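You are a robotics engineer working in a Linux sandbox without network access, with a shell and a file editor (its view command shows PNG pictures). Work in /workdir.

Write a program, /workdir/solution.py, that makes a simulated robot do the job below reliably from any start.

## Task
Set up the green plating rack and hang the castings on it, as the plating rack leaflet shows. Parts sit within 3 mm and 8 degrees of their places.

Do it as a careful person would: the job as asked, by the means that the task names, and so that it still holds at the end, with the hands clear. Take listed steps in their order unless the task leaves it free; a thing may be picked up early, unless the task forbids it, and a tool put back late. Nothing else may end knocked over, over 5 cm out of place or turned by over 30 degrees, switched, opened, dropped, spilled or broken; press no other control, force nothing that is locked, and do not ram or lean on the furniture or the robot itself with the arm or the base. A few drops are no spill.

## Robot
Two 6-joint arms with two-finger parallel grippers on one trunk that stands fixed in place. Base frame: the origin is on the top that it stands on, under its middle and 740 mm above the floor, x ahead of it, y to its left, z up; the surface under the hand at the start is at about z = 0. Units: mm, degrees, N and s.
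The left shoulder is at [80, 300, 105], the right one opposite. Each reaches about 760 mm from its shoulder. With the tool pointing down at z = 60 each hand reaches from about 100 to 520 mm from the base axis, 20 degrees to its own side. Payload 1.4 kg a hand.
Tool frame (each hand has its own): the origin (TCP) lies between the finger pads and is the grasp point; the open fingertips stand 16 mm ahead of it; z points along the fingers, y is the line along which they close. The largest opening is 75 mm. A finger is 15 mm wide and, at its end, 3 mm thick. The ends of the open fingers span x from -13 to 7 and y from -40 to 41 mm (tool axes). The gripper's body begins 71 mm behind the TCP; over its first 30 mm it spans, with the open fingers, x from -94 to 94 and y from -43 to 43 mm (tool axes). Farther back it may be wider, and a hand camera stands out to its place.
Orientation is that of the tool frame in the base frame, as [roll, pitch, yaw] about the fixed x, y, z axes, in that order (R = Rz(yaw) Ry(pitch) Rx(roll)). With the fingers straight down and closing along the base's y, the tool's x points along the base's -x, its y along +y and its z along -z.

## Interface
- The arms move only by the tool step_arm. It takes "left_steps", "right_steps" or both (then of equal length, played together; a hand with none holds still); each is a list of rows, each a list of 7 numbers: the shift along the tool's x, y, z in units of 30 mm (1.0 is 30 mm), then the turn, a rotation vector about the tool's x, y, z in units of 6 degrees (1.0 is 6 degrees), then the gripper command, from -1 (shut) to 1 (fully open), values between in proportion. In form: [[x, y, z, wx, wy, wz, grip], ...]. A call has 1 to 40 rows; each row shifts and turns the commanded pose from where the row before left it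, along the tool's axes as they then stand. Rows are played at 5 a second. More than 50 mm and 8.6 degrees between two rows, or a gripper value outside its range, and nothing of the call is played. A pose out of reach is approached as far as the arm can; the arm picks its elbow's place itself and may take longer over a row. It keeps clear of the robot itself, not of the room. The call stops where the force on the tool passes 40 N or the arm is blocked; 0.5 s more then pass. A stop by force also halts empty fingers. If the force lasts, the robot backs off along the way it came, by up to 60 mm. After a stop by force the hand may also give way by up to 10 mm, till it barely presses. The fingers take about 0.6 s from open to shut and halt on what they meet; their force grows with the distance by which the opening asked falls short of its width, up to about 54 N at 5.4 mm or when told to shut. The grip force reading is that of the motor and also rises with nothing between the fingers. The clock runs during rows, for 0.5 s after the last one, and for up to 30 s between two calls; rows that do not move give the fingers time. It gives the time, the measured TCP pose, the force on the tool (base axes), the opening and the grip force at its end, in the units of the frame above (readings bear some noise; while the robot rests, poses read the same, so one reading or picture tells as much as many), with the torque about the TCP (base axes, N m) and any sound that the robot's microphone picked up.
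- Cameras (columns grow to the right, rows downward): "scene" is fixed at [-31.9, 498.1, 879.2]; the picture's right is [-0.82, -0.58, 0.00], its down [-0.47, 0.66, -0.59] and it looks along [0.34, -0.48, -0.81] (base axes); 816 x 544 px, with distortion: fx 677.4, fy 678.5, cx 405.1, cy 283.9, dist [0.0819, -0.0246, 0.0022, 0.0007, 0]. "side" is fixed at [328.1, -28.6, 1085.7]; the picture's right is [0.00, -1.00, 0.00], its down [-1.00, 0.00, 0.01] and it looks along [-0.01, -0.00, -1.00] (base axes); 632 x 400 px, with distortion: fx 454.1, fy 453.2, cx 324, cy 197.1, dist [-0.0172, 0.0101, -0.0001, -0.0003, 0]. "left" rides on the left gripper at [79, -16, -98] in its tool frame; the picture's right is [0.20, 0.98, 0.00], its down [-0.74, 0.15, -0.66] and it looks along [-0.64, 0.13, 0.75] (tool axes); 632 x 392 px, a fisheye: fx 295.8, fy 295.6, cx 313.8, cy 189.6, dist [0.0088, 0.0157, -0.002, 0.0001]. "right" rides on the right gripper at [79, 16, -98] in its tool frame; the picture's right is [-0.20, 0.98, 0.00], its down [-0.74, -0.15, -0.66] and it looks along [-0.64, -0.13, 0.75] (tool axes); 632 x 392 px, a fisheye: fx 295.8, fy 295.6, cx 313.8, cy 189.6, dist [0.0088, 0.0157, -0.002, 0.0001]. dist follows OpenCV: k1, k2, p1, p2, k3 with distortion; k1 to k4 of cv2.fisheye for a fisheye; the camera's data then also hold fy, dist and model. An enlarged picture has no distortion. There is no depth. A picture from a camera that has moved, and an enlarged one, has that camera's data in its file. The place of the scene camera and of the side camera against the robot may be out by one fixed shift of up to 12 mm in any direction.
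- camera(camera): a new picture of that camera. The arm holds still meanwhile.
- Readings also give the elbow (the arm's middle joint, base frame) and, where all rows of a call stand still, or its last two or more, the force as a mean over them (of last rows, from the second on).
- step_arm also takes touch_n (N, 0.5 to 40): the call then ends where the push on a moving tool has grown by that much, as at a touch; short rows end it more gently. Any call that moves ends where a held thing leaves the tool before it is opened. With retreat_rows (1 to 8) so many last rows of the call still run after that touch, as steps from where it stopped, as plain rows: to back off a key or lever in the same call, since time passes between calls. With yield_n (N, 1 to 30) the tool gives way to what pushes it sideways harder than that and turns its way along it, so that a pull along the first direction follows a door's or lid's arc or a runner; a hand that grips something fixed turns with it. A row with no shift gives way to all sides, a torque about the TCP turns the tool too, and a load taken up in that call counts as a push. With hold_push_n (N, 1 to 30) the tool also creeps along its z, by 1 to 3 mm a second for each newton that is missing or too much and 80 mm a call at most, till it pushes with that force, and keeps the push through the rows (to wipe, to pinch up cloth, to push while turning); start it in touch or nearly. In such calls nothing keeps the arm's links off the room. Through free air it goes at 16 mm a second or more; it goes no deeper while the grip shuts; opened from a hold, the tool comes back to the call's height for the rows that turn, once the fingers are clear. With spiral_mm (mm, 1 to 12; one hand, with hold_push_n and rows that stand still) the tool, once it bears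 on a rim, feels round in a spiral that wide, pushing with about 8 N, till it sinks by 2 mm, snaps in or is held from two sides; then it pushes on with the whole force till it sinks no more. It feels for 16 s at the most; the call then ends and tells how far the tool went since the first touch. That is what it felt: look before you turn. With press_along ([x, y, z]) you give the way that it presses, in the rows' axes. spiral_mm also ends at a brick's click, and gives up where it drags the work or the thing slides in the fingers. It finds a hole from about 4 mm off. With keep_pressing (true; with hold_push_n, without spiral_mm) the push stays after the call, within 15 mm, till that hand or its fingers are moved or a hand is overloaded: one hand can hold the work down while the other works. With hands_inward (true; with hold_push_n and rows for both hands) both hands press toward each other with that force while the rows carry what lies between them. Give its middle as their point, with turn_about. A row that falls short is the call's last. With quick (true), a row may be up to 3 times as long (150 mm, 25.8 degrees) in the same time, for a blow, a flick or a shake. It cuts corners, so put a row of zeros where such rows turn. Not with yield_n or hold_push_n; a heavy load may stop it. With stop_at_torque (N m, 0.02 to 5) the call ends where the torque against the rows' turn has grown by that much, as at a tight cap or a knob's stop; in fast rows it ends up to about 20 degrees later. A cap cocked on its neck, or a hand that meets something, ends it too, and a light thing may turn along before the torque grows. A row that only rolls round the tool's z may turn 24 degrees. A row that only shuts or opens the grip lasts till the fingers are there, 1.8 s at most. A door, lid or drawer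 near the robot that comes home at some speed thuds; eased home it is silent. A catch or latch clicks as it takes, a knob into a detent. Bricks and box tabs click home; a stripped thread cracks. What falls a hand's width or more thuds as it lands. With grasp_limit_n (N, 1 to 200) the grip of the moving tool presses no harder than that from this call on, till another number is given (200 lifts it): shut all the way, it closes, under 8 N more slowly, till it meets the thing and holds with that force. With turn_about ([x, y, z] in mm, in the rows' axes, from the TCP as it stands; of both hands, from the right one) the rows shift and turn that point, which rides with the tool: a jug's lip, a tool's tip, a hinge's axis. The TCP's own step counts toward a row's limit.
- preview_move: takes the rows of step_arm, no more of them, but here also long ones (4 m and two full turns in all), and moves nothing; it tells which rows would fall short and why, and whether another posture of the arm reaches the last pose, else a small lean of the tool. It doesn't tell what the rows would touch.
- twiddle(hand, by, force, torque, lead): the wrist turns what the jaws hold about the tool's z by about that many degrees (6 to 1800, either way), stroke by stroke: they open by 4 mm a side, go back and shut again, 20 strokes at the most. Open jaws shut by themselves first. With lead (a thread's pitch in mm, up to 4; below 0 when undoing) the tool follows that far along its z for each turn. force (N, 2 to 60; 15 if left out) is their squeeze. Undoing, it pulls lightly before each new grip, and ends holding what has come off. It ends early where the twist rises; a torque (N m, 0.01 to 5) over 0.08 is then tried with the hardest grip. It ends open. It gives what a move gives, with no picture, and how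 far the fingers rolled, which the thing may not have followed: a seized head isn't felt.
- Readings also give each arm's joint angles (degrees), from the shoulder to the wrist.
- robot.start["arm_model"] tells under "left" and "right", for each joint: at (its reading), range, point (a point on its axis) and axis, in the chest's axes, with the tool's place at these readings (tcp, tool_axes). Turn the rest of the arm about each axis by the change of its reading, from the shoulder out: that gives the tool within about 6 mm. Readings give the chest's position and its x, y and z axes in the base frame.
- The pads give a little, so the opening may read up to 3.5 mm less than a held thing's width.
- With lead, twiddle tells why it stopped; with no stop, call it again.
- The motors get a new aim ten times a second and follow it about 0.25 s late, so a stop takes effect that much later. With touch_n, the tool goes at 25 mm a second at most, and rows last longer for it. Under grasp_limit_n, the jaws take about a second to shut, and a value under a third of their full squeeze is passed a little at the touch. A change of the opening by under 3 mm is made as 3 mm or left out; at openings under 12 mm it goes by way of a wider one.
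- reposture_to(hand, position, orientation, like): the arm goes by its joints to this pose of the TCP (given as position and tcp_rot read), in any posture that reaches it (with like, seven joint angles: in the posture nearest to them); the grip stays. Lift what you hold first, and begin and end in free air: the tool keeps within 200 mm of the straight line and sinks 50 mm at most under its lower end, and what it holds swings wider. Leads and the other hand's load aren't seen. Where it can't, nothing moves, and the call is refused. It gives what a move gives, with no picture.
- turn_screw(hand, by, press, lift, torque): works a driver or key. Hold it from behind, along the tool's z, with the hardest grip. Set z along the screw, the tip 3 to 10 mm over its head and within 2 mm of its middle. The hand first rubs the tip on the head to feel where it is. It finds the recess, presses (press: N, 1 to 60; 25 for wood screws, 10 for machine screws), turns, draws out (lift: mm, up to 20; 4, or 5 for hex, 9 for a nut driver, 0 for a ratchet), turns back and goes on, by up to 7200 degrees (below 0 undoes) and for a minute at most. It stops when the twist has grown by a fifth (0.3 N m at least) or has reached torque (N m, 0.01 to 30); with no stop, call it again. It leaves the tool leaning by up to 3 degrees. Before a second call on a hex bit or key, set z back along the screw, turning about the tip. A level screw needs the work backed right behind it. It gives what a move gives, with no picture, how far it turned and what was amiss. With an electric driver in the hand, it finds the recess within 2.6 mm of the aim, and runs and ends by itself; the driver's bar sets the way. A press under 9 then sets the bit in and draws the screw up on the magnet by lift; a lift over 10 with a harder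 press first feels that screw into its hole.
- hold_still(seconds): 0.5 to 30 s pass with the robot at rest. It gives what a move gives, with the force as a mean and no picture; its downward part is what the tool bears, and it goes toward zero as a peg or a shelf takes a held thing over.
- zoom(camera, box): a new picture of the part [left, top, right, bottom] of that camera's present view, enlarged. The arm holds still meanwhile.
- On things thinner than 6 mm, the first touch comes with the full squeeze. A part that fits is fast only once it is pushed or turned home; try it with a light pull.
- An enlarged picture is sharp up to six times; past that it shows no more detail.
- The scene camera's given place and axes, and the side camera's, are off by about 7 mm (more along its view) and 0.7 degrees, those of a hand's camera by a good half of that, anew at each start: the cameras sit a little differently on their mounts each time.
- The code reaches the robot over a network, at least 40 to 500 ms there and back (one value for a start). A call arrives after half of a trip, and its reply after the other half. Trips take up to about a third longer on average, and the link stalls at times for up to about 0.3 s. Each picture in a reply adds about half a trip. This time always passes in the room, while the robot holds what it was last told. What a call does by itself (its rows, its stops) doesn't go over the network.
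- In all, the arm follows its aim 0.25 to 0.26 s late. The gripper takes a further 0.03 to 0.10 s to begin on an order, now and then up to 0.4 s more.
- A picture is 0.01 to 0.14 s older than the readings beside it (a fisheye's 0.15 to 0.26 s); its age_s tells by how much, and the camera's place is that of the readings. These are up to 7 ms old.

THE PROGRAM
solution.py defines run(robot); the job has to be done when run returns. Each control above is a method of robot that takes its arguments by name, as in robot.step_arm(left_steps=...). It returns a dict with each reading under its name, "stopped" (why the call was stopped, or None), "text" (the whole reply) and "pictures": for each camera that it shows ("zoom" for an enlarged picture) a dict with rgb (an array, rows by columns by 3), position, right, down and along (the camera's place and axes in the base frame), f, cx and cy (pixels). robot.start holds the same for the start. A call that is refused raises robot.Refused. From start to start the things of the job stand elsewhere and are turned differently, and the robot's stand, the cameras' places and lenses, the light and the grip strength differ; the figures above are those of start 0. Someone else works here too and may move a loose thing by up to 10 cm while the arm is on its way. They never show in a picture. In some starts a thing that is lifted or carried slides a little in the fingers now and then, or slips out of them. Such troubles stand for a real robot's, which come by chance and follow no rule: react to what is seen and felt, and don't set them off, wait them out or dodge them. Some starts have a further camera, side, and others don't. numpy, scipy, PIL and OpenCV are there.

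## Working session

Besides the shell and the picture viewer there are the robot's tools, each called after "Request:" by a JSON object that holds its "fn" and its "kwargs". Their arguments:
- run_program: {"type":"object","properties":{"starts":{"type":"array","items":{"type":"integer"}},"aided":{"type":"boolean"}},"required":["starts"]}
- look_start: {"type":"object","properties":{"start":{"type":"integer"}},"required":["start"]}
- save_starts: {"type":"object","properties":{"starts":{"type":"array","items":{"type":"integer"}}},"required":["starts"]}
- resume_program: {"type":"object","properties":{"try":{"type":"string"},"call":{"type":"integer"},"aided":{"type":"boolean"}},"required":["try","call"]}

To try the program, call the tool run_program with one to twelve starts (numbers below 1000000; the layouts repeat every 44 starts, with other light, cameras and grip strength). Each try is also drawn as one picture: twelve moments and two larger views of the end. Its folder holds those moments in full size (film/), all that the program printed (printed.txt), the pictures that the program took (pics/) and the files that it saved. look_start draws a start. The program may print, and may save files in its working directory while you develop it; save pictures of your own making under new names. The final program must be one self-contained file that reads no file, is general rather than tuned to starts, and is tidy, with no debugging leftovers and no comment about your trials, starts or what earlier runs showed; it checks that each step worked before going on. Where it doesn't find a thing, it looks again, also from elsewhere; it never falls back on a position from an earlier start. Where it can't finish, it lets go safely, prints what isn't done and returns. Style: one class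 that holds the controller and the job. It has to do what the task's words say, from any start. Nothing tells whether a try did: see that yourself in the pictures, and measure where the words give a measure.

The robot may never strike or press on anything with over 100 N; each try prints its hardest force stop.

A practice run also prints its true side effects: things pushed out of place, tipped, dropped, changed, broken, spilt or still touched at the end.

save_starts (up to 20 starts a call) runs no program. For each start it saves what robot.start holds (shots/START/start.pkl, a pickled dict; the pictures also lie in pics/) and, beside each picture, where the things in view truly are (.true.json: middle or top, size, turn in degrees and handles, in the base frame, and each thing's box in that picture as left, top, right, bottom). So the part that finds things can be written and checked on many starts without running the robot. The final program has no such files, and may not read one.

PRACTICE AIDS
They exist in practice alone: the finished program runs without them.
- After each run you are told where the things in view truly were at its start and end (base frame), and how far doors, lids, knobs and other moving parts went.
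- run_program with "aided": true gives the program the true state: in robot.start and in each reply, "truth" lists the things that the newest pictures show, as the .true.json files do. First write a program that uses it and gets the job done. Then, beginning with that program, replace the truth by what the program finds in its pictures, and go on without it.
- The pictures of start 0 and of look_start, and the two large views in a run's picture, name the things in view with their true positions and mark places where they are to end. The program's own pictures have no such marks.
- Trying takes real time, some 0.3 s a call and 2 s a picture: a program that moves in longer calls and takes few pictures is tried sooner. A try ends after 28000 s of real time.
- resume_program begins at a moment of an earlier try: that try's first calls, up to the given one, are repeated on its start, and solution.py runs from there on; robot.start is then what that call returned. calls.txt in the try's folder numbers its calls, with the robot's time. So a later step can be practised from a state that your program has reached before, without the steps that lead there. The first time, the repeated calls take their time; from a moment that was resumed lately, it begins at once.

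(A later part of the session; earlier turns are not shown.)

View /workdir/m.png

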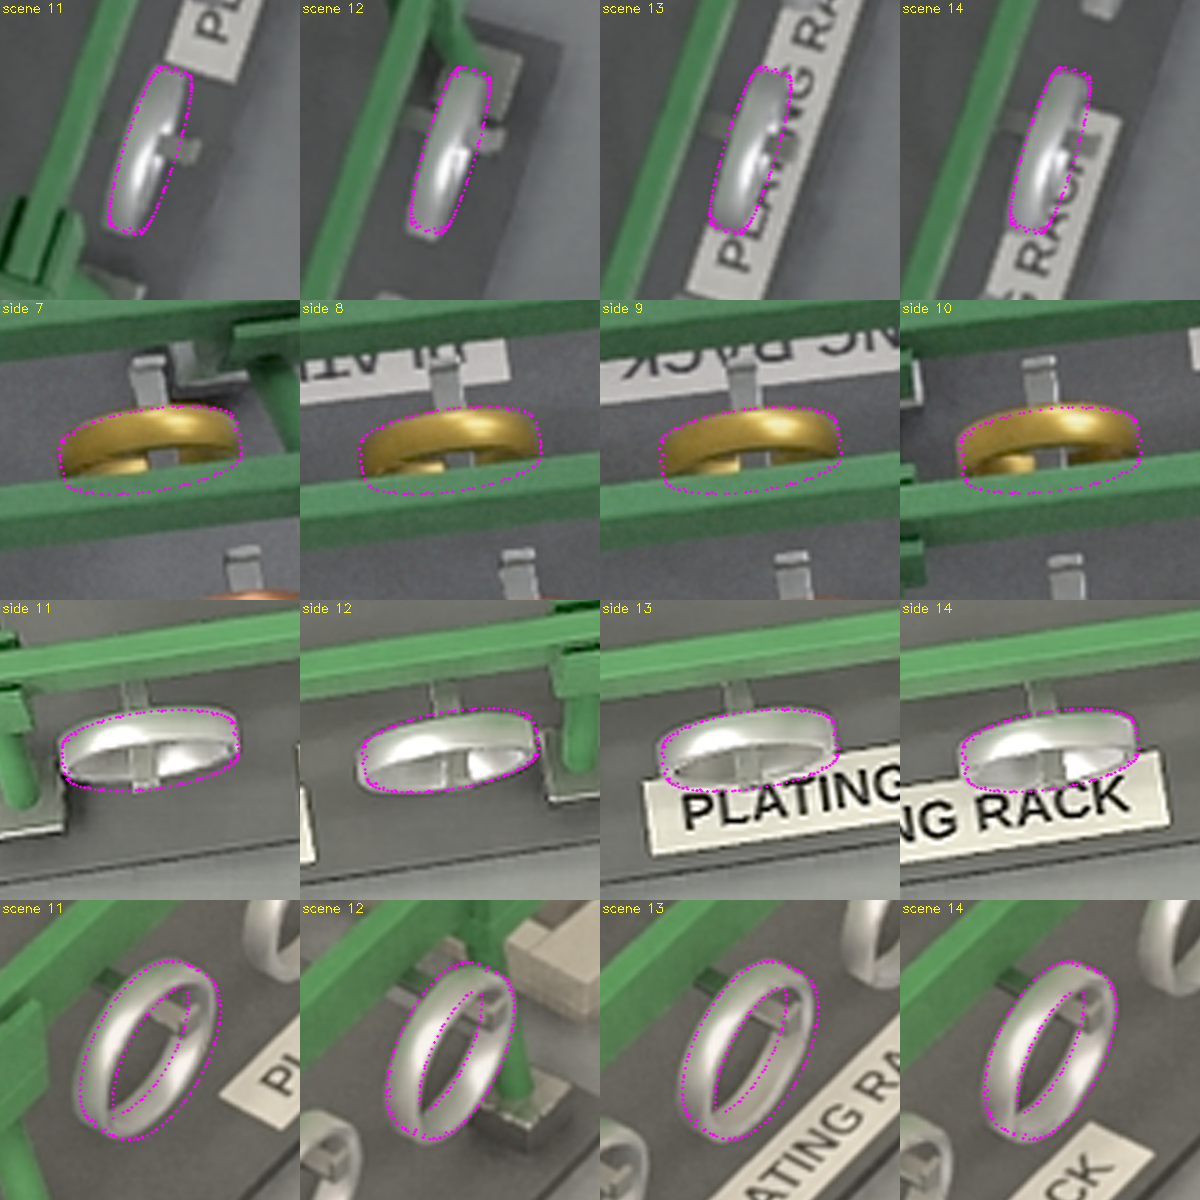

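Request:
{"fn": "run_program", "kwargs": {"starts": [564,565,566,567,568,569,570,571,572,573,574,575]}}

```text
start 564: the program ran to its end; ended at 1422 s after 638 calls; force stops 0; side effects: none; picture: runs/067_start564/film.png
truly, at the start (base frame, mm): plating rack frame middle [400.0, 97.0, 108.0], turned -92.0 degrees; pronged bar middle [350.0, 264.0, 9.0], turned 0.0 degrees; pronged bar middle [364.0, 323.0, 9.0], turned 2.0 degrees; pronged bar middle [341.0, 396.0, 9.0], turned 3.0 degrees; cast ring middle [413.0, -247.0, 12.0], turned -52.0 degrees; cast ring middle [220.0, -29.0, 12.0], turned -92.0 degrees; cast ring middle [209.0, -148.0, 12.0], turned -3.0 degrees; cast ring middle [484.0, -137.0, 12.0], turned -107.0 degrees; cast medium hoop middle [312.0, -128.0, 20.0], turned -90.0 degrees; cast medium hoop middle [352.0, -128.0, 20.0], turned -90.0 degrees; cast medium hoop middle [392.0, -128.0, 20.0], turned -90.0 degrees; cast medium hoop middle [432.0, -128.0, 20.0], turned -90.0 degrees; cast large hoop middle [312.0, -72.0, 23.0], turned -90.0 degrees; cast large hoop middle [352.0, -72.0, 23.0], turned -90.0 degrees; cast large hoop middle [392.0, -72.0, 23.0], turned -90.0 degrees; cast large hoop middle [432.0, -72.0, 23.0], turned -90.0 degrees
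truly, at the end (base frame, mm): plating rack frame middle [400.0, 97.0, 108.0], turned -92.0 degrees; pronged bar middle [329.0, 101.0, 71.0], turned -92.0 degrees; pronged bar middle [374.0, 98.0, 121.0], turned -92.0 degrees; pronged bar middle [419.0, 96.0, 171.0], turned -92.0 degrees; cast ring middle [417.0, 71.0, 155.0], turned -91.0 degrees; cast ring middle [419.0, 122.0, 155.0], turned -93.0 degrees; cast ring middle [420.0, 174.0, 155.0], turned 88.0 degrees; cast ring middle [415.0, 18.0, 155.0], turned -93.0 degrees; cast medium hoop middle [375.0, 176.0, 101.0], turned -91.0 degrees; cast medium hoop middle [374.0, 124.0, 101.0], turned -92.0 degrees; cast medium hoop middle [371.0, 72.0, 101.0], turned -93.0 degrees; cast medium hoop middle [370.0, 20.0, 101.0], turned -94.0 degrees; cast large hoop middle [329.0, 179.0, 48.0], turned -91.0 degrees; cast large hoop middle [324.0, 23.0, 48.0], turned -94.0 degrees; cast large hoop middle [328.0, 127.0, 49.0], turned -95.0 degrees; cast large hoop middle [327.0, 75.0, 49.0], turned -92.0 degrees

start 565: the program ran to its end; ended at 1333 s after 612 calls; force stops 0; side effects: none; picture: runs/067_start565/film.png
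truly, at the start (base frame, mm): plating rack frame middle [377.0, 48.0, 108.0], turned -93.0 degrees; pronged bar middle [341.0, 219.0, 9.0], turned 3.0 degrees; pronged bar middle [392.0, 274.0, 9.0], turned 3.0 degrees; pronged bar middle [261.0, 342.0, 9.0], turned 177.0 degrees; cast ring middle [473.0, -211.0, 12.0], turned -34.0 degrees; cast ring middle [477.0, -172.0, 12.0], turned -93.0 degrees; cast ring middle [242.0, -192.0, 12.0], turned -31.0 degrees; cast ring middle [206.0, -66.0, 12.0], turned -48.0 degrees; cast medium hoop middle [293.0, -198.0, 20.0], turned -92.0 degrees; cast medium hoop middle [333.0, -199.0, 20.0], turned -92.0 degrees; cast medium hoop middle [373.0, -201.0, 20.0], turned -92.0 degrees; cast medium hoop middle [413.0, -202.0, 20.0], turned -92.0 degrees; cast large hoop middle [294.0, -142.0, 23.0], turned -92.0 degrees; cast large hoop middle [334.0, -143.0, 23.0], turned -92.0 degrees; cast large hoop middle [374.0, -145.0, 23.0], turned -92.0 degrees; cast large hoop middle [414.0, -146.0, 23.0], turned -92.0 degrees
truly, at the end (base frame, mm): plating rack frame middle [377.0, 48.0, 108.0], turned -93.0 degrees; pronged bar middle [305.0, 53.0, 71.0], turned -93.0 degrees; pronged bar middle [350.0, 50.0, 121.0], turned -93.0 degrees; pronged bar middle [395.0, 47.0, 171.0], turned -93.0 degrees; cast ring middle [396.0, 73.0, 155.0], turned -93.0 degrees; cast ring middle [389.0, -31.0, 155.0], turned -95.0 degrees; cast ring middle [398.0, 125.0, 155.0], turned -92.0 degrees; cast ring middle [392.0, 21.0, 155.0], turned -94.0 degrees; cast medium hoop middle [352.0, 128.0, 101.0], turned -92.0 degrees; cast medium hoop middle [350.0, 76.0, 101.0], turned -93.0 degrees; cast medium hoop middle [347.0, 24.0, 101.0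], turned -93.0 degrees; cast medium hoop middle [345.0, -27.0, 101.0], turned -94.0 degrees; cast large hoop middle [306.0, 130.0, 48.0], turned -93.0 degrees; cast large hoop middle [301.0, -25.0, 49.0], turned -94.0 degrees; cast large hoop middle [304.0, 79.0, 48.0], turned -93.0 degrees; cast large hoop middle [303.0, 26.0, 49.0], turned -92.0 degrees

start 566: the program ran to its end; ended at 1741 s after 750 calls; force stops 0; side effects: none; picture: runs/067_start566/film.png
truly, at the start (base frame, mm): plating rack frame middle [399.0, 56.0, 108.0], turned -91.0 degrees; pronged bar middle [350.0, 214.0, 9.0], turned 0.0 degrees; pronged bar middle [287.0, 269.0, 9.0], turned -180.0 degrees; pronged bar middle [279.0, 341.0, 9.0], turned -13.0 degrees; cast ring middle [400.0, -328.0, 12.0], turned -69.0 degrees; cast ring middle [270.0, 60.0, 12.0], turned -62.0 degrees; cast ring middle [150.0, -241.0, 12.0], turned 29.0 degrees; cast ring middle [248.0, -103.0, 12.0], turned -133.0 degrees; cast medium hoop middle [344.0, -188.0, 20.0], turned -86.0 degrees; cast medium hoop middle [384.0, -185.0, 20.0], turned -86.0 degrees; cast medium hoop middle [424.0, -182.0, 20.0], turned -86.0 degrees; cast medium hoop middle [464.0, -179.0, 20.0], turned -86.0 degrees; cast large hoop middle [340.0, -132.0, 23.0], turned -86.0 degrees; cast large hoop middle [380.0, -129.0, 23.0], turned -86.0 degrees; cast large hoop middle [419.0, -126.0, 23.0], turned -86.0 degrees; cast large hoop middle [459.0, -123.0, 23.0], turned -86.0 degrees
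truly, at the end (base frame, mm): plating rack frame middle [399.0, 56.0, 108.0], turned -91.0 degrees; pronged bar middle [328.0, 58.0, 71.0], turned -91.0 degrees; pronged bar middle [418.0, 56.0, 171.0], turned -91.0 degrees; pronged bar middle [373.0, 58.0, 121.0], turned -91.0 degrees; cast ring middle [417.0, 82.0, 155.0], turned -90.0 degrees; cast ring middle [416.0, 29.0, 155.0], turned -91.0 degrees; cast ring middle [415.0, -22.0, 155.0], turned 89.0 degrees; cast ring middle [418.0, 133.0, 155.0], turned -91.0 degrees; cast medium hoop middle [373.0, 136.0, 101.0], turned -89.0 degrees; cast medium hoop middle [371.0, 84.0, 101.0], turned -91.0 degrees; cast medium hoop middle [371.0, 32.0, 101.0], turned -90.0 degrees; cast medium hoop middle [371.0, -21.0, 102.0], turned -90.0 degrees; cast large hoop middle [326.0, 135.0, 48.0], turned -89.0 degrees; cast large hoop middle [325.0, -20.0, 48.0], turned -92.0 degrees; cast large hoop middle [327.0, 83.0, 49.0], turned -90.0 degrees; cast large hoop middle [326.0, 31.0, 48.0], turned -91.0 degrees
the bar is not where it was

start 567: the program ran to its end; ended at 1444 s after 625 calls; force stops 0; side effects: none; picture: runs/067_start567/film.png
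truly, at the start (base frame, mm): plating rack frame middle [399.0, 87.0, 108.0], turned -88.0 degrees; pronged bar middle [400.0, 252.0, 9.0], turned -177.0 degrees; pronged bar middle [163.0, 87.0, 9.0], turned -84.0 degrees; pronged bar middle [357.0, 331.0, 9.0], turned -10.0 degrees; cast ring middle [324.0, -314.0, 12.0], turned 13.0 degrees; cast ring middle [283.0, -88.0, 12.0], turned -121.0 degrees; cast ring middle [281.0, -57.0, 12.0], turned 4.0 degrees; cast ring middle [435.0, -89.0, 12.0], turned -161.0 degrees; cast medium hoop middle [290.0, -197.0, 20.0], turned -90.0 degrees; cast medium hoop middle [330.0, -197.0, 20.0], turned -90.0 degrees; cast medium hoop middle [370.0, -197.0, 20.0], turned -90.0 degrees; cast medium hoop middle [410.0, -197.0, 20.0], turned -90.0 degrees; cast large hoop middle [290.0, -141.0, 23.0], turned -90.0 degrees; cast large hoop middle [330.0, -141.0, 23.0], turned -90.0 degrees; cast large hoop middle [370.0, -141.0, 23.0], turned -90.0 degrees; cast large hoop middle [410.0, -141.0, 23.0], turned -90.0 degrees
truly, at the end (base frame, mm): plating rack frame middle [399.0, 87.0, 108.0], turned -88.0 degrees; pronged bar middle [417.0, 87.0, 171.0], turned -88.0 degrees; pronged bar middle [327.0, 84.0, 71.0], turned -88.0 degrees; pronged bar middle [372.0, 87.0, 121.0], turned -88.0 degrees; cast ring middle [416.0, 60.0, 155.0], turned 92.0 degrees; cast ring middle [414.0, 113.0, 155.0], turned -88.0 degrees; cast ring middle [413.0, 165.0, 155.0], turned 92.0 degrees; cast ring middle [420.0, 9.0, 155.0], turned 90.0 degrees; cast medium hoop middle [367.0, 165.0, 101.0], turned -87.0 degrees; cast medium hoop middle [370.0, 113.0, 101.0], turned -88.0 degrees; cast medium hoop middle [371.0, 61.0, 101.0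], turned -88.0 degrees; cast medium hoop middle [374.0, 9.0, 101.0], turned -87.0 degrees; cast large hoop middle [323.0, 162.0, 48.0], turned -88.0 degrees; cast large hoop middle [329.0, 6.0, 48.0], turned -90.0 degrees; cast large hoop middle [325.0, 109.0, 49.0], turned -87.0 degrees; cast large hoop middle [327.0, 58.0, 48.0], turned -89.0 degrees
the hook is not where it was

start 568: the program ran to its end; ended at 1417 s after 634 calls; force stops 0; side effects: none; picture: runs/067_start568/film.png
truly, at the start (base frame, mm): plating rack frame middle [347.0, 76.0, 108.0], turned -91.0 degrees; pronged bar middle [372.0, 265.0, 9.0], turned -3.0 degrees; pronged bar middle [271.0, 327.0, 9.0], turned 4.0 degrees; pronged bar middle [238.0, 385.0, 9.0], turned -3.0 degrees; cast ring middle [290.0, -302.0, 12.0], turned -150.0 degrees; cast ring middle [175.0, -80.0, 12.0], turned 53.0 degrees; cast ring middle [159.0, -171.0, 12.0], turned 179.0 degrees; cast ring middle [392.0, -257.0, 12.0], turned 180.0 degrees; cast medium hoop middle [240.0, -147.0, 20.0], turned -90.0 degrees; cast medium hoop middle [280.0, -147.0, 20.0], turned -90.0 degrees; cast medium hoop middle [320.0, -147.0, 20.0], turned -90.0 degrees; cast medium hoop middle [360.0, -147.0, 20.0], turned -90.0 degrees; cast large hoop middle [240.0, -91.0, 23.0], turned -90.0 degrees; cast large hoop middle [280.0, -91.0, 23.0], turned -90.0 degrees; cast large hoop middle [320.0, -91.0, 23.0], turned -90.0 degrees; cast large hoop middle [360.0, -91.0, 23.0], turned -90.0 degrees
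truly, at the end (base frame, mm): plating rack frame middle [348.0, 76.0, 108.0], turned -91.0 degrees; pronged bar middle [276.0, 77.0, 71.0], turned -91.0 degrees; pronged bar middle [321.0, 76.0, 121.0], turned -91.0 degrees; pronged bar middle [366.0, 76.0, 171.0], turned -91.0 degrees; cast ring middle [363.0, 102.0, 155.0], turned -91.0 degrees; cast ring middle [365.0, 154.0, 155.0], turned -90.0 degrees; cast ring middle [364.0, 50.0, 155.0], turned -92.0 degrees; cast ring middle [362.0, -2.0, 155.0], turned -91.0 degrees; cast medium hoop middle [319.0, -2.0, 101.0], turned -93.0 degrees; cast medium hoop middle [320.0, 50.0, 101.0], turned -91.0 degrees; cast medium hoop middle [321.0, 154.0, 102.0], turned -90.0 degrees; cast medium hoop middle [318.0, 102.0, 101.0], turned -91.0 degrees; cast large hoop middle [273.0, 155.0, 48.0], turned -90.0 degrees; cast large hoop middle [274.0, 0.0, 48.0], turned -93.0 degrees; cast large hoop middle [273.0, 103.0, 49.0], turned 90.0 degrees; cast large hoop middle [273.0, 51.0, 48.0], turned 89.0 degrees

start 569: the program ran to its end; ended at 1507 s after 656 calls; force stops 0; side effects: none; picture: runs/067_start569/film.png
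truly, at the start (base frame, mm): plating rack frame middle [394.0, 37.0, 108.0], turned -92.0 degrees; pronged bar middle [356.0, 210.0, 9.0], turned 2.0 degrees; pronged bar middle [342.0, 273.0, 9.0], turned 0.0 degrees; pronged bar middle [228.0, 352.0, 9.0], turned 175.0 degrees; cast ring middle [490.0, -162.0, 12.0], turned -126.0 degrees; cast ring middle [159.0, -232.0, 12.0], turned 137.0 degrees; cast ring middle [239.0, -214.0, 12.0], turned 38.0 degrees; cast ring middle [202.0, -264.0, 12.0], turned 113.0 degrees; cast medium hoop middle [301.0, -210.0, 20.0], turned -93.0 degrees; cast medium hoop middle [341.0, -212.0, 20.0], turned -93.0 degrees; cast medium hoop middle [381.0, -214.0, 20.0], turned -93.0 degrees; cast medium hoop middle [421.0, -216.0, 20.0], turned -93.0 degrees; cast large hoop middle [304.0, -154.0, 23.0], turned -93.0 degrees; cast large hoop middle [344.0, -156.0, 23.0], turned -93.0 degrees; cast large hoop middle [384.0, -158.0, 23.0], turned -93.0 degrees; cast large hoop middle [424.0, -160.0, 23.0], turned -93.0 degrees
truly, at the end (base frame, mm): plating rack frame middle [394.0, 37.0, 108.0], turned -92.0 degrees; pronged bar middle [323.0, 41.0, 71.0], turned -92.0 degrees; pronged bar middle [368.0, 39.0, 121.0], turned -92.0 degrees; pronged bar middle [413.0, 36.0, 171.0], turned -92.0 degrees; cast ring middle [408.0, -42.0, 155.0], turned -91.0 degrees; cast ring middle [411.0, 62.0, 155.0], turned -92.0 degrees; cast ring middle [414.0, 114.0, 155.0], turned 88.0 degrees; cast ring middle [410.0, 10.0, 155.0], turned -91.0 degrees; cast medium hoop middle [369.0, 117.0, 101.0], turned -91.0 degrees; cast medium hoop middle [366.0, 65.0, 101.0], turned -92.0 degrees; cast medium hoop middle [366.0, 13.0, 101.0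], turned -92.0 degrees; cast medium hoop middle [364.0, -39.0, 102.0], turned -92.0 degrees; cast large hoop middle [322.0, 118.0, 48.0], turned -91.0 degrees; cast large hoop middle [317.0, -37.0, 48.0], turned -93.0 degrees; cast large hoop middle [322.0, 66.0, 48.0], turned -92.0 degrees; cast large hoop middle [321.0, 14.0, 49.0], turned -91.0 degrees

start 570: the program ran to its end; ended at 1712 s after 714 calls; force stops 0; side effects: none; picture: runs/067_start570/film.png
truly, at the start (base frame, mm): plating rack frame middle [381.0, 78.0, 108.0], turned -90.0 degrees; pronged bar middle [337.0, 258.0, 9.0], turned 7.0 degrees; pronged bar middle [369.0, 325.0, 9.0], turned 0.0 degrees; pronged bar middle [448.0, 393.0, 9.0], turned 8.0 degrees; cast ring middle [138.0, -159.0, 12.0], turned -41.0 degrees; cast ring middle [196.0, -235.0, 12.0], turned -156.0 degrees; cast ring middle [159.0, -9.0, 12.0], turned -161.0 degrees; cast ring middle [427.0, -335.0, 12.0], turned 31.0 degrees; cast medium hoop middle [290.0, -147.0, 20.0], turned -90.0 degrees; cast medium hoop middle [330.0, -147.0, 20.0], turned -90.0 degrees; cast medium hoop middle [370.0, -147.0, 20.0], turned -90.0 degrees; cast medium hoop middle [410.0, -147.0, 20.0], turned -90.0 degrees; cast large hoop middle [290.0, -91.0, 23.0], turned -90.0 degrees; cast large hoop middle [330.0, -91.0, 23.0], turned -90.0 degrees; cast large hoop middle [370.0, -91.0, 23.0], turned -90.0 degrees; cast large hoop middle [410.0, -91.0, 23.0], turned -90.0 degrees
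truly, at the end (base frame, mm): plating rack frame middle [381.0, 78.0, 108.0], turned -90.0 degrees; pronged bar middle [354.0, 78.0, 121.0], turned -90.0 degrees; pronged bar middle [309.0, 79.0, 71.0], turned -90.0 degrees; pronged bar middle [399.0, 78.0, 171.0], turned -90.0 degrees; cast ring middle [397.0, 104.0, 155.0], turned 90.0 degrees; cast ring middle [398.0, 0.0, 155.0], turned -91.0 degrees; cast ring middle [398.0, 156.0, 155.0], turned -90.0 degrees; cast ring middle [398.0, 52.0, 155.0], turned 90.0 degrees; cast medium hoop middle [355.0, 156.0, 102.0], turned -90.0 degrees; cast medium hoop middle [353.0, 52.0, 101.0], turned -90.0 degrees; cast medium hoop middle [353.0, 104.0, 101.0], turned -90.0 degrees; cast medium hoop middle [353.0, 0.0, 101.0], turned -92.0 degrees; cast large hoop middle [308.0, 157.0, 49.0], turned -88.0 degrees; cast large hoop middle [309.0, 1.0, 49.0], turned -93.0 degrees; cast large hoop middle [308.0, 105.0, 49.0], turned 89.0 degrees; cast large hoop middle [308.0, 53.0, 48.0], turned -93.0 degrees
the bar is not where it was

start 571: the program ran to its end; ended at 1372 s after 656 calls; force stops 0; side effects: none; picture: runs/067_start571/film.png
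truly, at the start (base frame, mm): plating rack frame middle [393.0, -143.0, 108.0], turned -89.0 degrees; pronged bar middle [350.0, 14.0, 9.0], turned 0.0 degrees; pronged bar middle [332.0, 63.0, 9.0], turned 2.0 degrees; pronged bar middle [252.0, 138.0, 9.0], turned 3.0 degrees; cast ring middle [479.0, -437.0, 12.0], turned 157.0 degrees; cast ring middle [119.0, -430.0, 12.0], turned -15.0 degrees; cast ring middle [305.0, -549.0, 12.0], turned 171.0 degrees; cast ring middle [207.0, -487.0, 12.0], turned 95.0 degrees; cast medium hoop middle [296.0, -441.0, 20.0], turned -89.0 degrees; cast medium hoop middle [336.0, -440.0, 20.0], turned -89.0 degrees; cast medium hoop middle [376.0, -439.0, 20.0], turned -89.0 degrees; cast medium hoop middle [416.0, -438.0, 20.0], turned -89.0 degrees; cast large hoop middle [295.0, -385.0, 23.0], turned -89.0 degrees; cast large hoop middle [335.0, -384.0, 23.0], turned -89.0 degrees; cast large hoop middle [374.0, -383.0, 23.0], turned -89.0 degrees; cast large hoop middle [414.0, -382.0, 23.0], turned -89.0 degrees
truly, at the end (base frame, mm): plating rack frame middle [393.0, -143.0, 108.0], turned -89.0 degrees; pronged bar middle [412.0, -144.0, 171.0], turned -89.0 degrees; pronged bar middle [367.0, -143.0, 121.0], turned -89.0 degrees; pronged bar middle [322.0, -143.0, 71.0], turned -89.0 degrees; cast ring middle [410.0, -118.0, 155.0], turned 90.0 degrees; cast ring middle [410.0, -221.0, 155.0], turned -91.0 degrees; cast ring middle [410.0, -169.0, 155.0], turned -90.0 degrees; cast ring middle [409.0, -66.0, 155.0], turned 90.0 degrees; cast medium hoop middle [365.0, -65.0, 101.0], turned -89.0 degrees; cast medium hoop middle [365.0, -117.0, 101.0], turned -89.0 degrees; cast medium hoop middle [368.0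, -169.0, 101.0], turned -90.0 degrees; cast medium hoop middle [367.0, -221.0, 102.0], turned -90.0 degrees; cast large hoop middle [320.0, -169.0, 48.0], turned -89.0 degrees; cast large hoop middle [318.0, -65.0, 48.0], turned -88.0 degrees; cast large hoop middle [321.0, -221.0, 48.0], turned -90.0 degrees; cast large hoop middle [320.0, -117.0, 48.0], turned -89.0 degrees

start 572: the program ran to its end; ended at 1163 s after 584 calls; force stops 0; side effects: none; picture: runs/067_start572/film.png
truly, at the start (base frame, mm): plating rack frame middle [393.0, 29.0, 108.0], turned -92.0 degrees; pronged bar middle [368.0, 214.0, 9.0], turned -4.0 degrees; pronged bar middle [418.0, 280.0, 9.0], turned 1.0 degrees; pronged bar middle [398.0, 354.0, 9.0], turned -5.0 degrees; cast ring middle [273.0, -87.0, 12.0], turned 178.0 degrees; cast ring middle [163.0, 4.0, 12.0], turned -35.0 degrees; cast ring middle [355.0, -337.0, 12.0], turned 143.0 degrees; cast ring middle [269.0, 26.0, 12.0], turned 91.0 degrees; cast medium hoop middle [329.0, -228.0, 20.0], turned -83.0 degrees; cast medium hoop middle [368.0, -223.0, 20.0], turned -83.0 degrees; cast medium hoop middle [408.0, -218.0, 20.0], turned -83.0 degrees; cast medium hoop middle [448.0, -213.0, 20.0], turned -83.0 degrees; cast large hoop middle [322.0, -172.0, 23.0], turned -83.0 degrees; cast large hoop middle [361.0, -167.0, 23.0], turned -83.0 degrees; cast large hoop middle [401.0, -162.0, 23.0], turned -83.0 degrees; cast large hoop middle [441.0, -157.0, 23.0], turned -83.0 degrees
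truly, at the end (base frame, mm): plating rack frame middle [393.0, 29.0, 108.0], turned -92.0 degrees; pronged bar middle [322.0, 33.0, 71.0], turned -92.0 degrees; pronged bar middle [367.0, 31.0, 121.0], turned -92.0 degrees; pronged bar middle [412.0, 28.0, 171.0], turned -92.0 degrees; cast ring middle [409.0, 2.0, 155.0], turned 87.0 degrees; cast ring middle [413.0, 106.0, 155.0], turned 88.0 degrees; cast ring middle [406.0, -50.0, 155.0], turned 85.0 degrees; cast ring middle [411.0, 54.0, 155.0], turned 88.0 degrees; cast medium hoop middle [368.0, 109.0, 101.0], turned -91.0 degrees; cast medium hoop middle [366.0, 57.0, 101.0], turned -92.0 degrees; cast medium hoop middle [364.0, 5.0, 101.0], turned -91.0 degrees; cast medium hoop middle [363.0, -47.0, 101.0], turned -93.0 degrees; cast large hoop middle [322.0, 111.0, 48.0], turned -91.0 degrees; cast large hoop middle [317.0, -45.0, 48.0], turned -94.0 degrees; cast large hoop middle [321.0, 59.0, 48.0], turned -93.0 degrees; cast large hoop middle [319.0, 7.0, 48.0], turned -92.0 degrees

start 573: the program ran to its end; ended at 1261 s after 629 calls; force stops 0; side effects: none; picture: runs/067_start573/film.png
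truly, at the start (base frame, mm): plating rack frame middle [357.0, 56.0, 108.0], turned -92.0 degrees; pronged bar middle [350.0, 214.0, 9.0], turned 0.0 degrees; pronged bar middle [399.0, 303.0, 9.0], turned 11.0 degrees; pronged bar middle [416.0, 377.0, 9.0], turned 178.0 degrees; cast ring middle [161.0, 54.0, 12.0], turned -50.0 degrees; cast ring middle [223.0, -71.0, 12.0], turned -62.0 degrees; cast ring middle [167.0, -28.0, 12.0], turned 166.0 degrees; cast ring middle [92.0, -121.0, 12.0], turned -67.0 degrees; cast medium hoop middle [290.0, -227.0, 20.0], turned -91.0 degrees; cast medium hoop middle [330.0, -228.0, 20.0], turned -91.0 degrees; cast medium hoop middle [370.0, -229.0, 20.0], turned -91.0 degrees; cast medium hoop middle [410.0, -230.0, 20.0], turned -91.0 degrees; cast large hoop middle [292.0, -171.0, 23.0], turned -91.0 degrees; cast large hoop middle [332.0, -172.0, 23.0], turned -91.0 degrees; cast large hoop middle [372.0, -173.0, 23.0], turned -91.0 degrees; cast large hoop middle [412.0, -174.0, 23.0], turned -91.0 degrees
truly, at the end (base frame, mm): plating rack frame middle [357.0, 56.0, 108.0], turned -92.0 degrees; pronged bar middle [331.0, 56.0, 121.0], turned -92.0 degrees; pronged bar middle [286.0, 59.0, 71.0], turned -92.0 degrees; pronged bar middle [376.0, 55.0, 171.0], turned -92.0 degrees; cast ring middle [373.0, -23.0, 155.0], turned 87.0 degrees; cast ring middle [373.0, 29.0, 155.0], turned -92.0 degrees; cast ring middle [376.0, 133.0, 155.0], turned -92.0 degrees; cast ring middle [374.0, 80.0, 155.0], turned 88.0 degrees; cast medium hoop middle [332.0, 82.0, 101.0], turned -92.0 degrees; cast medium hoop middle [333.0, 134.0, 101.0], turned -91.0 degrees; cast medium hoop middle [328.0, 30.0, 101.0],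 turned -93.0 degrees; cast medium hoop middle [328.0, -22.0, 102.0], turned -93.0 degrees; cast large hoop middle [287.0, 137.0, 48.0], turned -91.0 degrees; cast large hoop middle [281.0, -19.0, 49.0], turned -93.0 degrees; cast large hoop middle [286.0, 85.0, 49.0], turned -91.0 degrees; cast large hoop middle [284.0, 33.0, 49.0], turned -91.0 degrees

start 574: the program ran to its end; ended at 1574 s after 671 calls; force stops 0; side effects: none; picture: runs/067_start574/film.png
truly, at the start (base frame, mm): plating rack frame middle [364.0, 27.0, 108.0], turned -90.0 degrees; pronged bar middle [302.0, 200.0, 9.0], turned -2.0 degrees; pronged bar middle [324.0, 263.0, 9.0], turned -1.0 degrees; pronged bar middle [392.0, 356.0, 9.0], turned -14.0 degrees; cast ring middle [244.0, -49.0, 12.0], turned -162.0 degrees; cast ring middle [182.0, -226.0, 12.0], turned 60.0 degrees; cast ring middle [369.0, -308.0, 12.0], turned 91.0 degrees; cast ring middle [399.0, -319.0, 12.0], turned -92.0 degrees; cast medium hoop middle [275.0, -197.0, 20.0], turned -92.0 degrees; cast medium hoop middle [315.0, -198.0, 20.0], turned -92.0 degrees; cast medium hoop middle [355.0, -199.0, 20.0], turned -92.0 degrees; cast medium hoop middle [395.0, -200.0, 20.0], turned -92.0 degrees; cast large hoop middle [277.0, -141.0, 23.0], turned -92.0 degrees; cast large hoop middle [317.0, -142.0, 23.0], turned -92.0 degrees; cast large hoop middle [356.0, -143.0, 23.0], turned -92.0 degrees; cast large hoop middle [396.0, -144.0, 23.0], turned -92.0 degrees
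truly, at the end (base frame, mm): plating rack frame middle [364.0, 27.0, 108.0], turned -90.0 degrees; pronged bar middle [293.0, 28.0, 71.0], turned -90.0 degrees; pronged bar middle [338.0, 28.0, 121.0], turned -90.0 degrees; pronged bar middle [383.0, 28.0, 171.0], turned -90.0 degrees; cast ring middle [380.0, 54.0, 155.0], turned -91.0 degrees; cast ring middle [379.0, -51.0, 155.0], turned -90.0 degrees; cast ring middle [381.0, 106.0, 155.0], turned 91.0 degrees; cast ring middle [381.0, 2.0, 155.0], turned -90.0 degrees; cast medium hoop middle [337.0, -50.0, 101.0], turned -89.0 degrees; cast medium hoop middle [336.0, 106.0, 102.0], turned -89.0 degrees; cast medium hoop middle [337.0, 54.0, 101.0], turned -90.0 degrees; cast medium hoop middle [336.0, 2.0, 101.0], turned -89.0 degrees; cast large hoop middle [292.0, 105.0, 49.0], turned -88.0 degrees; cast large hoop middle [291.0, -50.0, 48.0], turned -91.0 degrees; cast large hoop middle [290.0, 54.0, 49.0], turned 91.0 degrees; cast large hoop middle [291.0, 2.0, 49.0], turned 106.0 degrees

start 575: the program ran to its end; ended at 1469 s after 661 calls; force stops 0; side effects: none; picture: runs/067_start575/film.png
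truly, at the start (base frame, mm): plating rack frame middle [330.0, 107.0, 108.0], turned -91.0 degrees; pronged bar middle [233.0, 267.0, 9.0], turned 1.0 degrees; pronged bar middle [328.0, 318.0, 9.0], turned 0.0 degrees; pronged bar middle [363.0, 376.0, 9.0], turned 7.0 degrees; cast ring middle [347.0, -239.0, 12.0], turned -121.0 degrees; cast ring middle [418.0, -107.0, 12.0], turned -85.0 degrees; cast ring middle [106.0, -70.0, 12.0], turned -178.0 degrees; cast ring middle [108.0, 48.0, 12.0], turned -13.0 degrees; cast medium hoop middle [246.0, -121.0, 20.0], turned -93.0 degrees; cast medium hoop middle [286.0, -123.0, 20.0], turned -93.0 degrees; cast medium hoop middle [326.0, -125.0, 20.0], turned -93.0 degrees; cast medium hoop middle [366.0, -127.0, 20.0], turned -93.0 degrees; cast large hoop middle [249.0, -65.0, 23.0], turned -93.0 degrees; cast large hoop middle [289.0, -67.0, 23.0], turned -93.0 degrees; cast large hoop middle [329.0, -69.0, 23.0], turned -93.0 degrees; cast large hoop middle [369.0, -71.0, 23.0], turned -93.0 degrees
truly, at the end (base frame, mm): plating rack frame middle [330.0, 107.0, 108.0], turned -91.0 degrees; pronged bar middle [366.0, 124.0, 19.0], turned -73.0 degrees; pronged bar middle [304.0, 108.0, 121.0], turned -91.0 degrees; pronged bar middle [259.0, 109.0, 71.0], turned -91.0 degrees; cast ring middle [347.0, -239.0, 12.0], turned -121.0 degrees; cast ring middle [418.0, -107.0, 12.0], turned -85.0 degrees; cast ring middle [106.0, -70.0, 12.0], turned -178.0 degrees; cast ring middle [108.0, 48.0, 12.0], turned -13.0 degrees; cast medium hoop middle [304.0, 186.0, 101.0], turned -90.0 degrees; cast medium hoop middle [303.0, 134.0, 101.0], turned -91.0 degrees; cast medium hoop middle [301.0, 82.0, 101.0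], turned -90.0 degrees; cast medium hoop middle [302.0, 30.0, 102.0], turned -91.0 degrees; cast large hoop middle [259.0, 187.0, 49.0], turned -89.0 degrees; cast large hoop middle [257.0, 30.0, 48.0], turned -93.0 degrees; cast large hoop middle [257.0, 135.0, 49.0], turned 91.0 degrees; cast large hoop middle [258.0, 83.0, 49.0], turned 90.0 degrees
the left arm stopped: stopped in row 40 (left hand): the held thing left the tool; the commanded pose is now the measured one
no bar can be taken
no bar can be taken
no bar can be taken
not done: a bar is missing from the rack
not done: a ring is missing from the rack
not done: a ring is missing from the rack
not done: a ring is missing from the rack
not done: a ring is missing from the rack
```

```bash
cd /workdir && python3 hk.py 67 && cp m.png m1.png && python3 ck.py 67.574 11 12 13 14 && cp m.png m2.png && python3 -c "
from PIL import Image
ims=[Image.open(f'/workdir/m{i}.png') for i in (1,2)]
W=max(i.width for i in ims);H=sum(i.height for i in ims)
o=Image.new('RGB',(W,H));y=0
for i in ims:o.paste(i,(0,y));y+=i.height
o.save('/workdir/m.png')"; ls runs/067_start575 runs/067_start575/film
```

```text
572 side 1.1mm yaw4 s0.8 side 1.0mm yaw0 s0.9
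573 side 1.5mm yaw-0 s0.9 side 1.5mm yaw-1 s0.9
565 scene 1.8mm yaw-1 s0.8 scene 1.7mm yaw0 s0.7
564 side 1.4mm yaw-0 s0.8 side 1.8mm yaw1 s0.9
575 side 1.2mm yaw1 s0.8 side 1.6mm yaw-1 s0.8
568 side 1.7mm yaw0 s0.8 side 1.1mm yaw-1 s0.8
571 scene 1.4mm yaw1 s0.8 scene 1.5mm yaw-0 s0.9
567 side 1.1mm yaw6 s0.8 side 1.3mm yaw2 s0.8
569 side 1.1mm yaw-0 s0.9 side 1.4mm yaw0 s1.0
574 side 1.2mm yaw1 s0.9 side 1.2mm yaw-0 s1.0
570 side 1.4mm yaw-0 s0.9 side 1.8mm yaw-2 s0.9
566 side 1.4mm yaw1 s1.0 side 1.4mm yaw-1 s0.9
side 11 large hoop [279. 111.  46.] [ 1.2  0.2  0.   0.1 -1.3  0. ] 0.8
side 12 large hoop [279. -45.  46.] [-0.3  1.1 -0.   0.2 -1.   0.2] 0.81
side 13 large hoop [279.  59.  46.] [-0.6  1.2  0.  -0.1 -0.3 -0.9] 0.71
side 14 large hoop [279.   7.  46.] [-0.   0.9  0.  -0.1 -0.1  0.3] 0.69
scene 11 large hoop [274.  97.  62.] [ 1.6  0.2  0.   0.  -2.7 -1.1] 0.93
scene 12 large hoop [273. -59.  64.] [ 0.2  1.  -0.1  0.1 -3.5  0.4] 0.9
scene 13 large hoop [274.  45.  63.] [ 0.1  0.5 -0.   0.  -2.7 -0.8] 0.8
scene 14 large hoop [274.  -7.  63.] [ 0.9  0.3 -0.   0.  -2.6  0.4] 0.86
runs/067_start575:
calls.txt
film
film.png
pics
printed.txt
solution.py

runs/067_start575/film:
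00_0s.png
01_43s.png
02_101s.png
03_149s.png
04_214s.png
05_337s.png
06_482s.png
07_739s.png
08_868s.png
09_1025s.png
10_1265s.png
11_1469s.png
```

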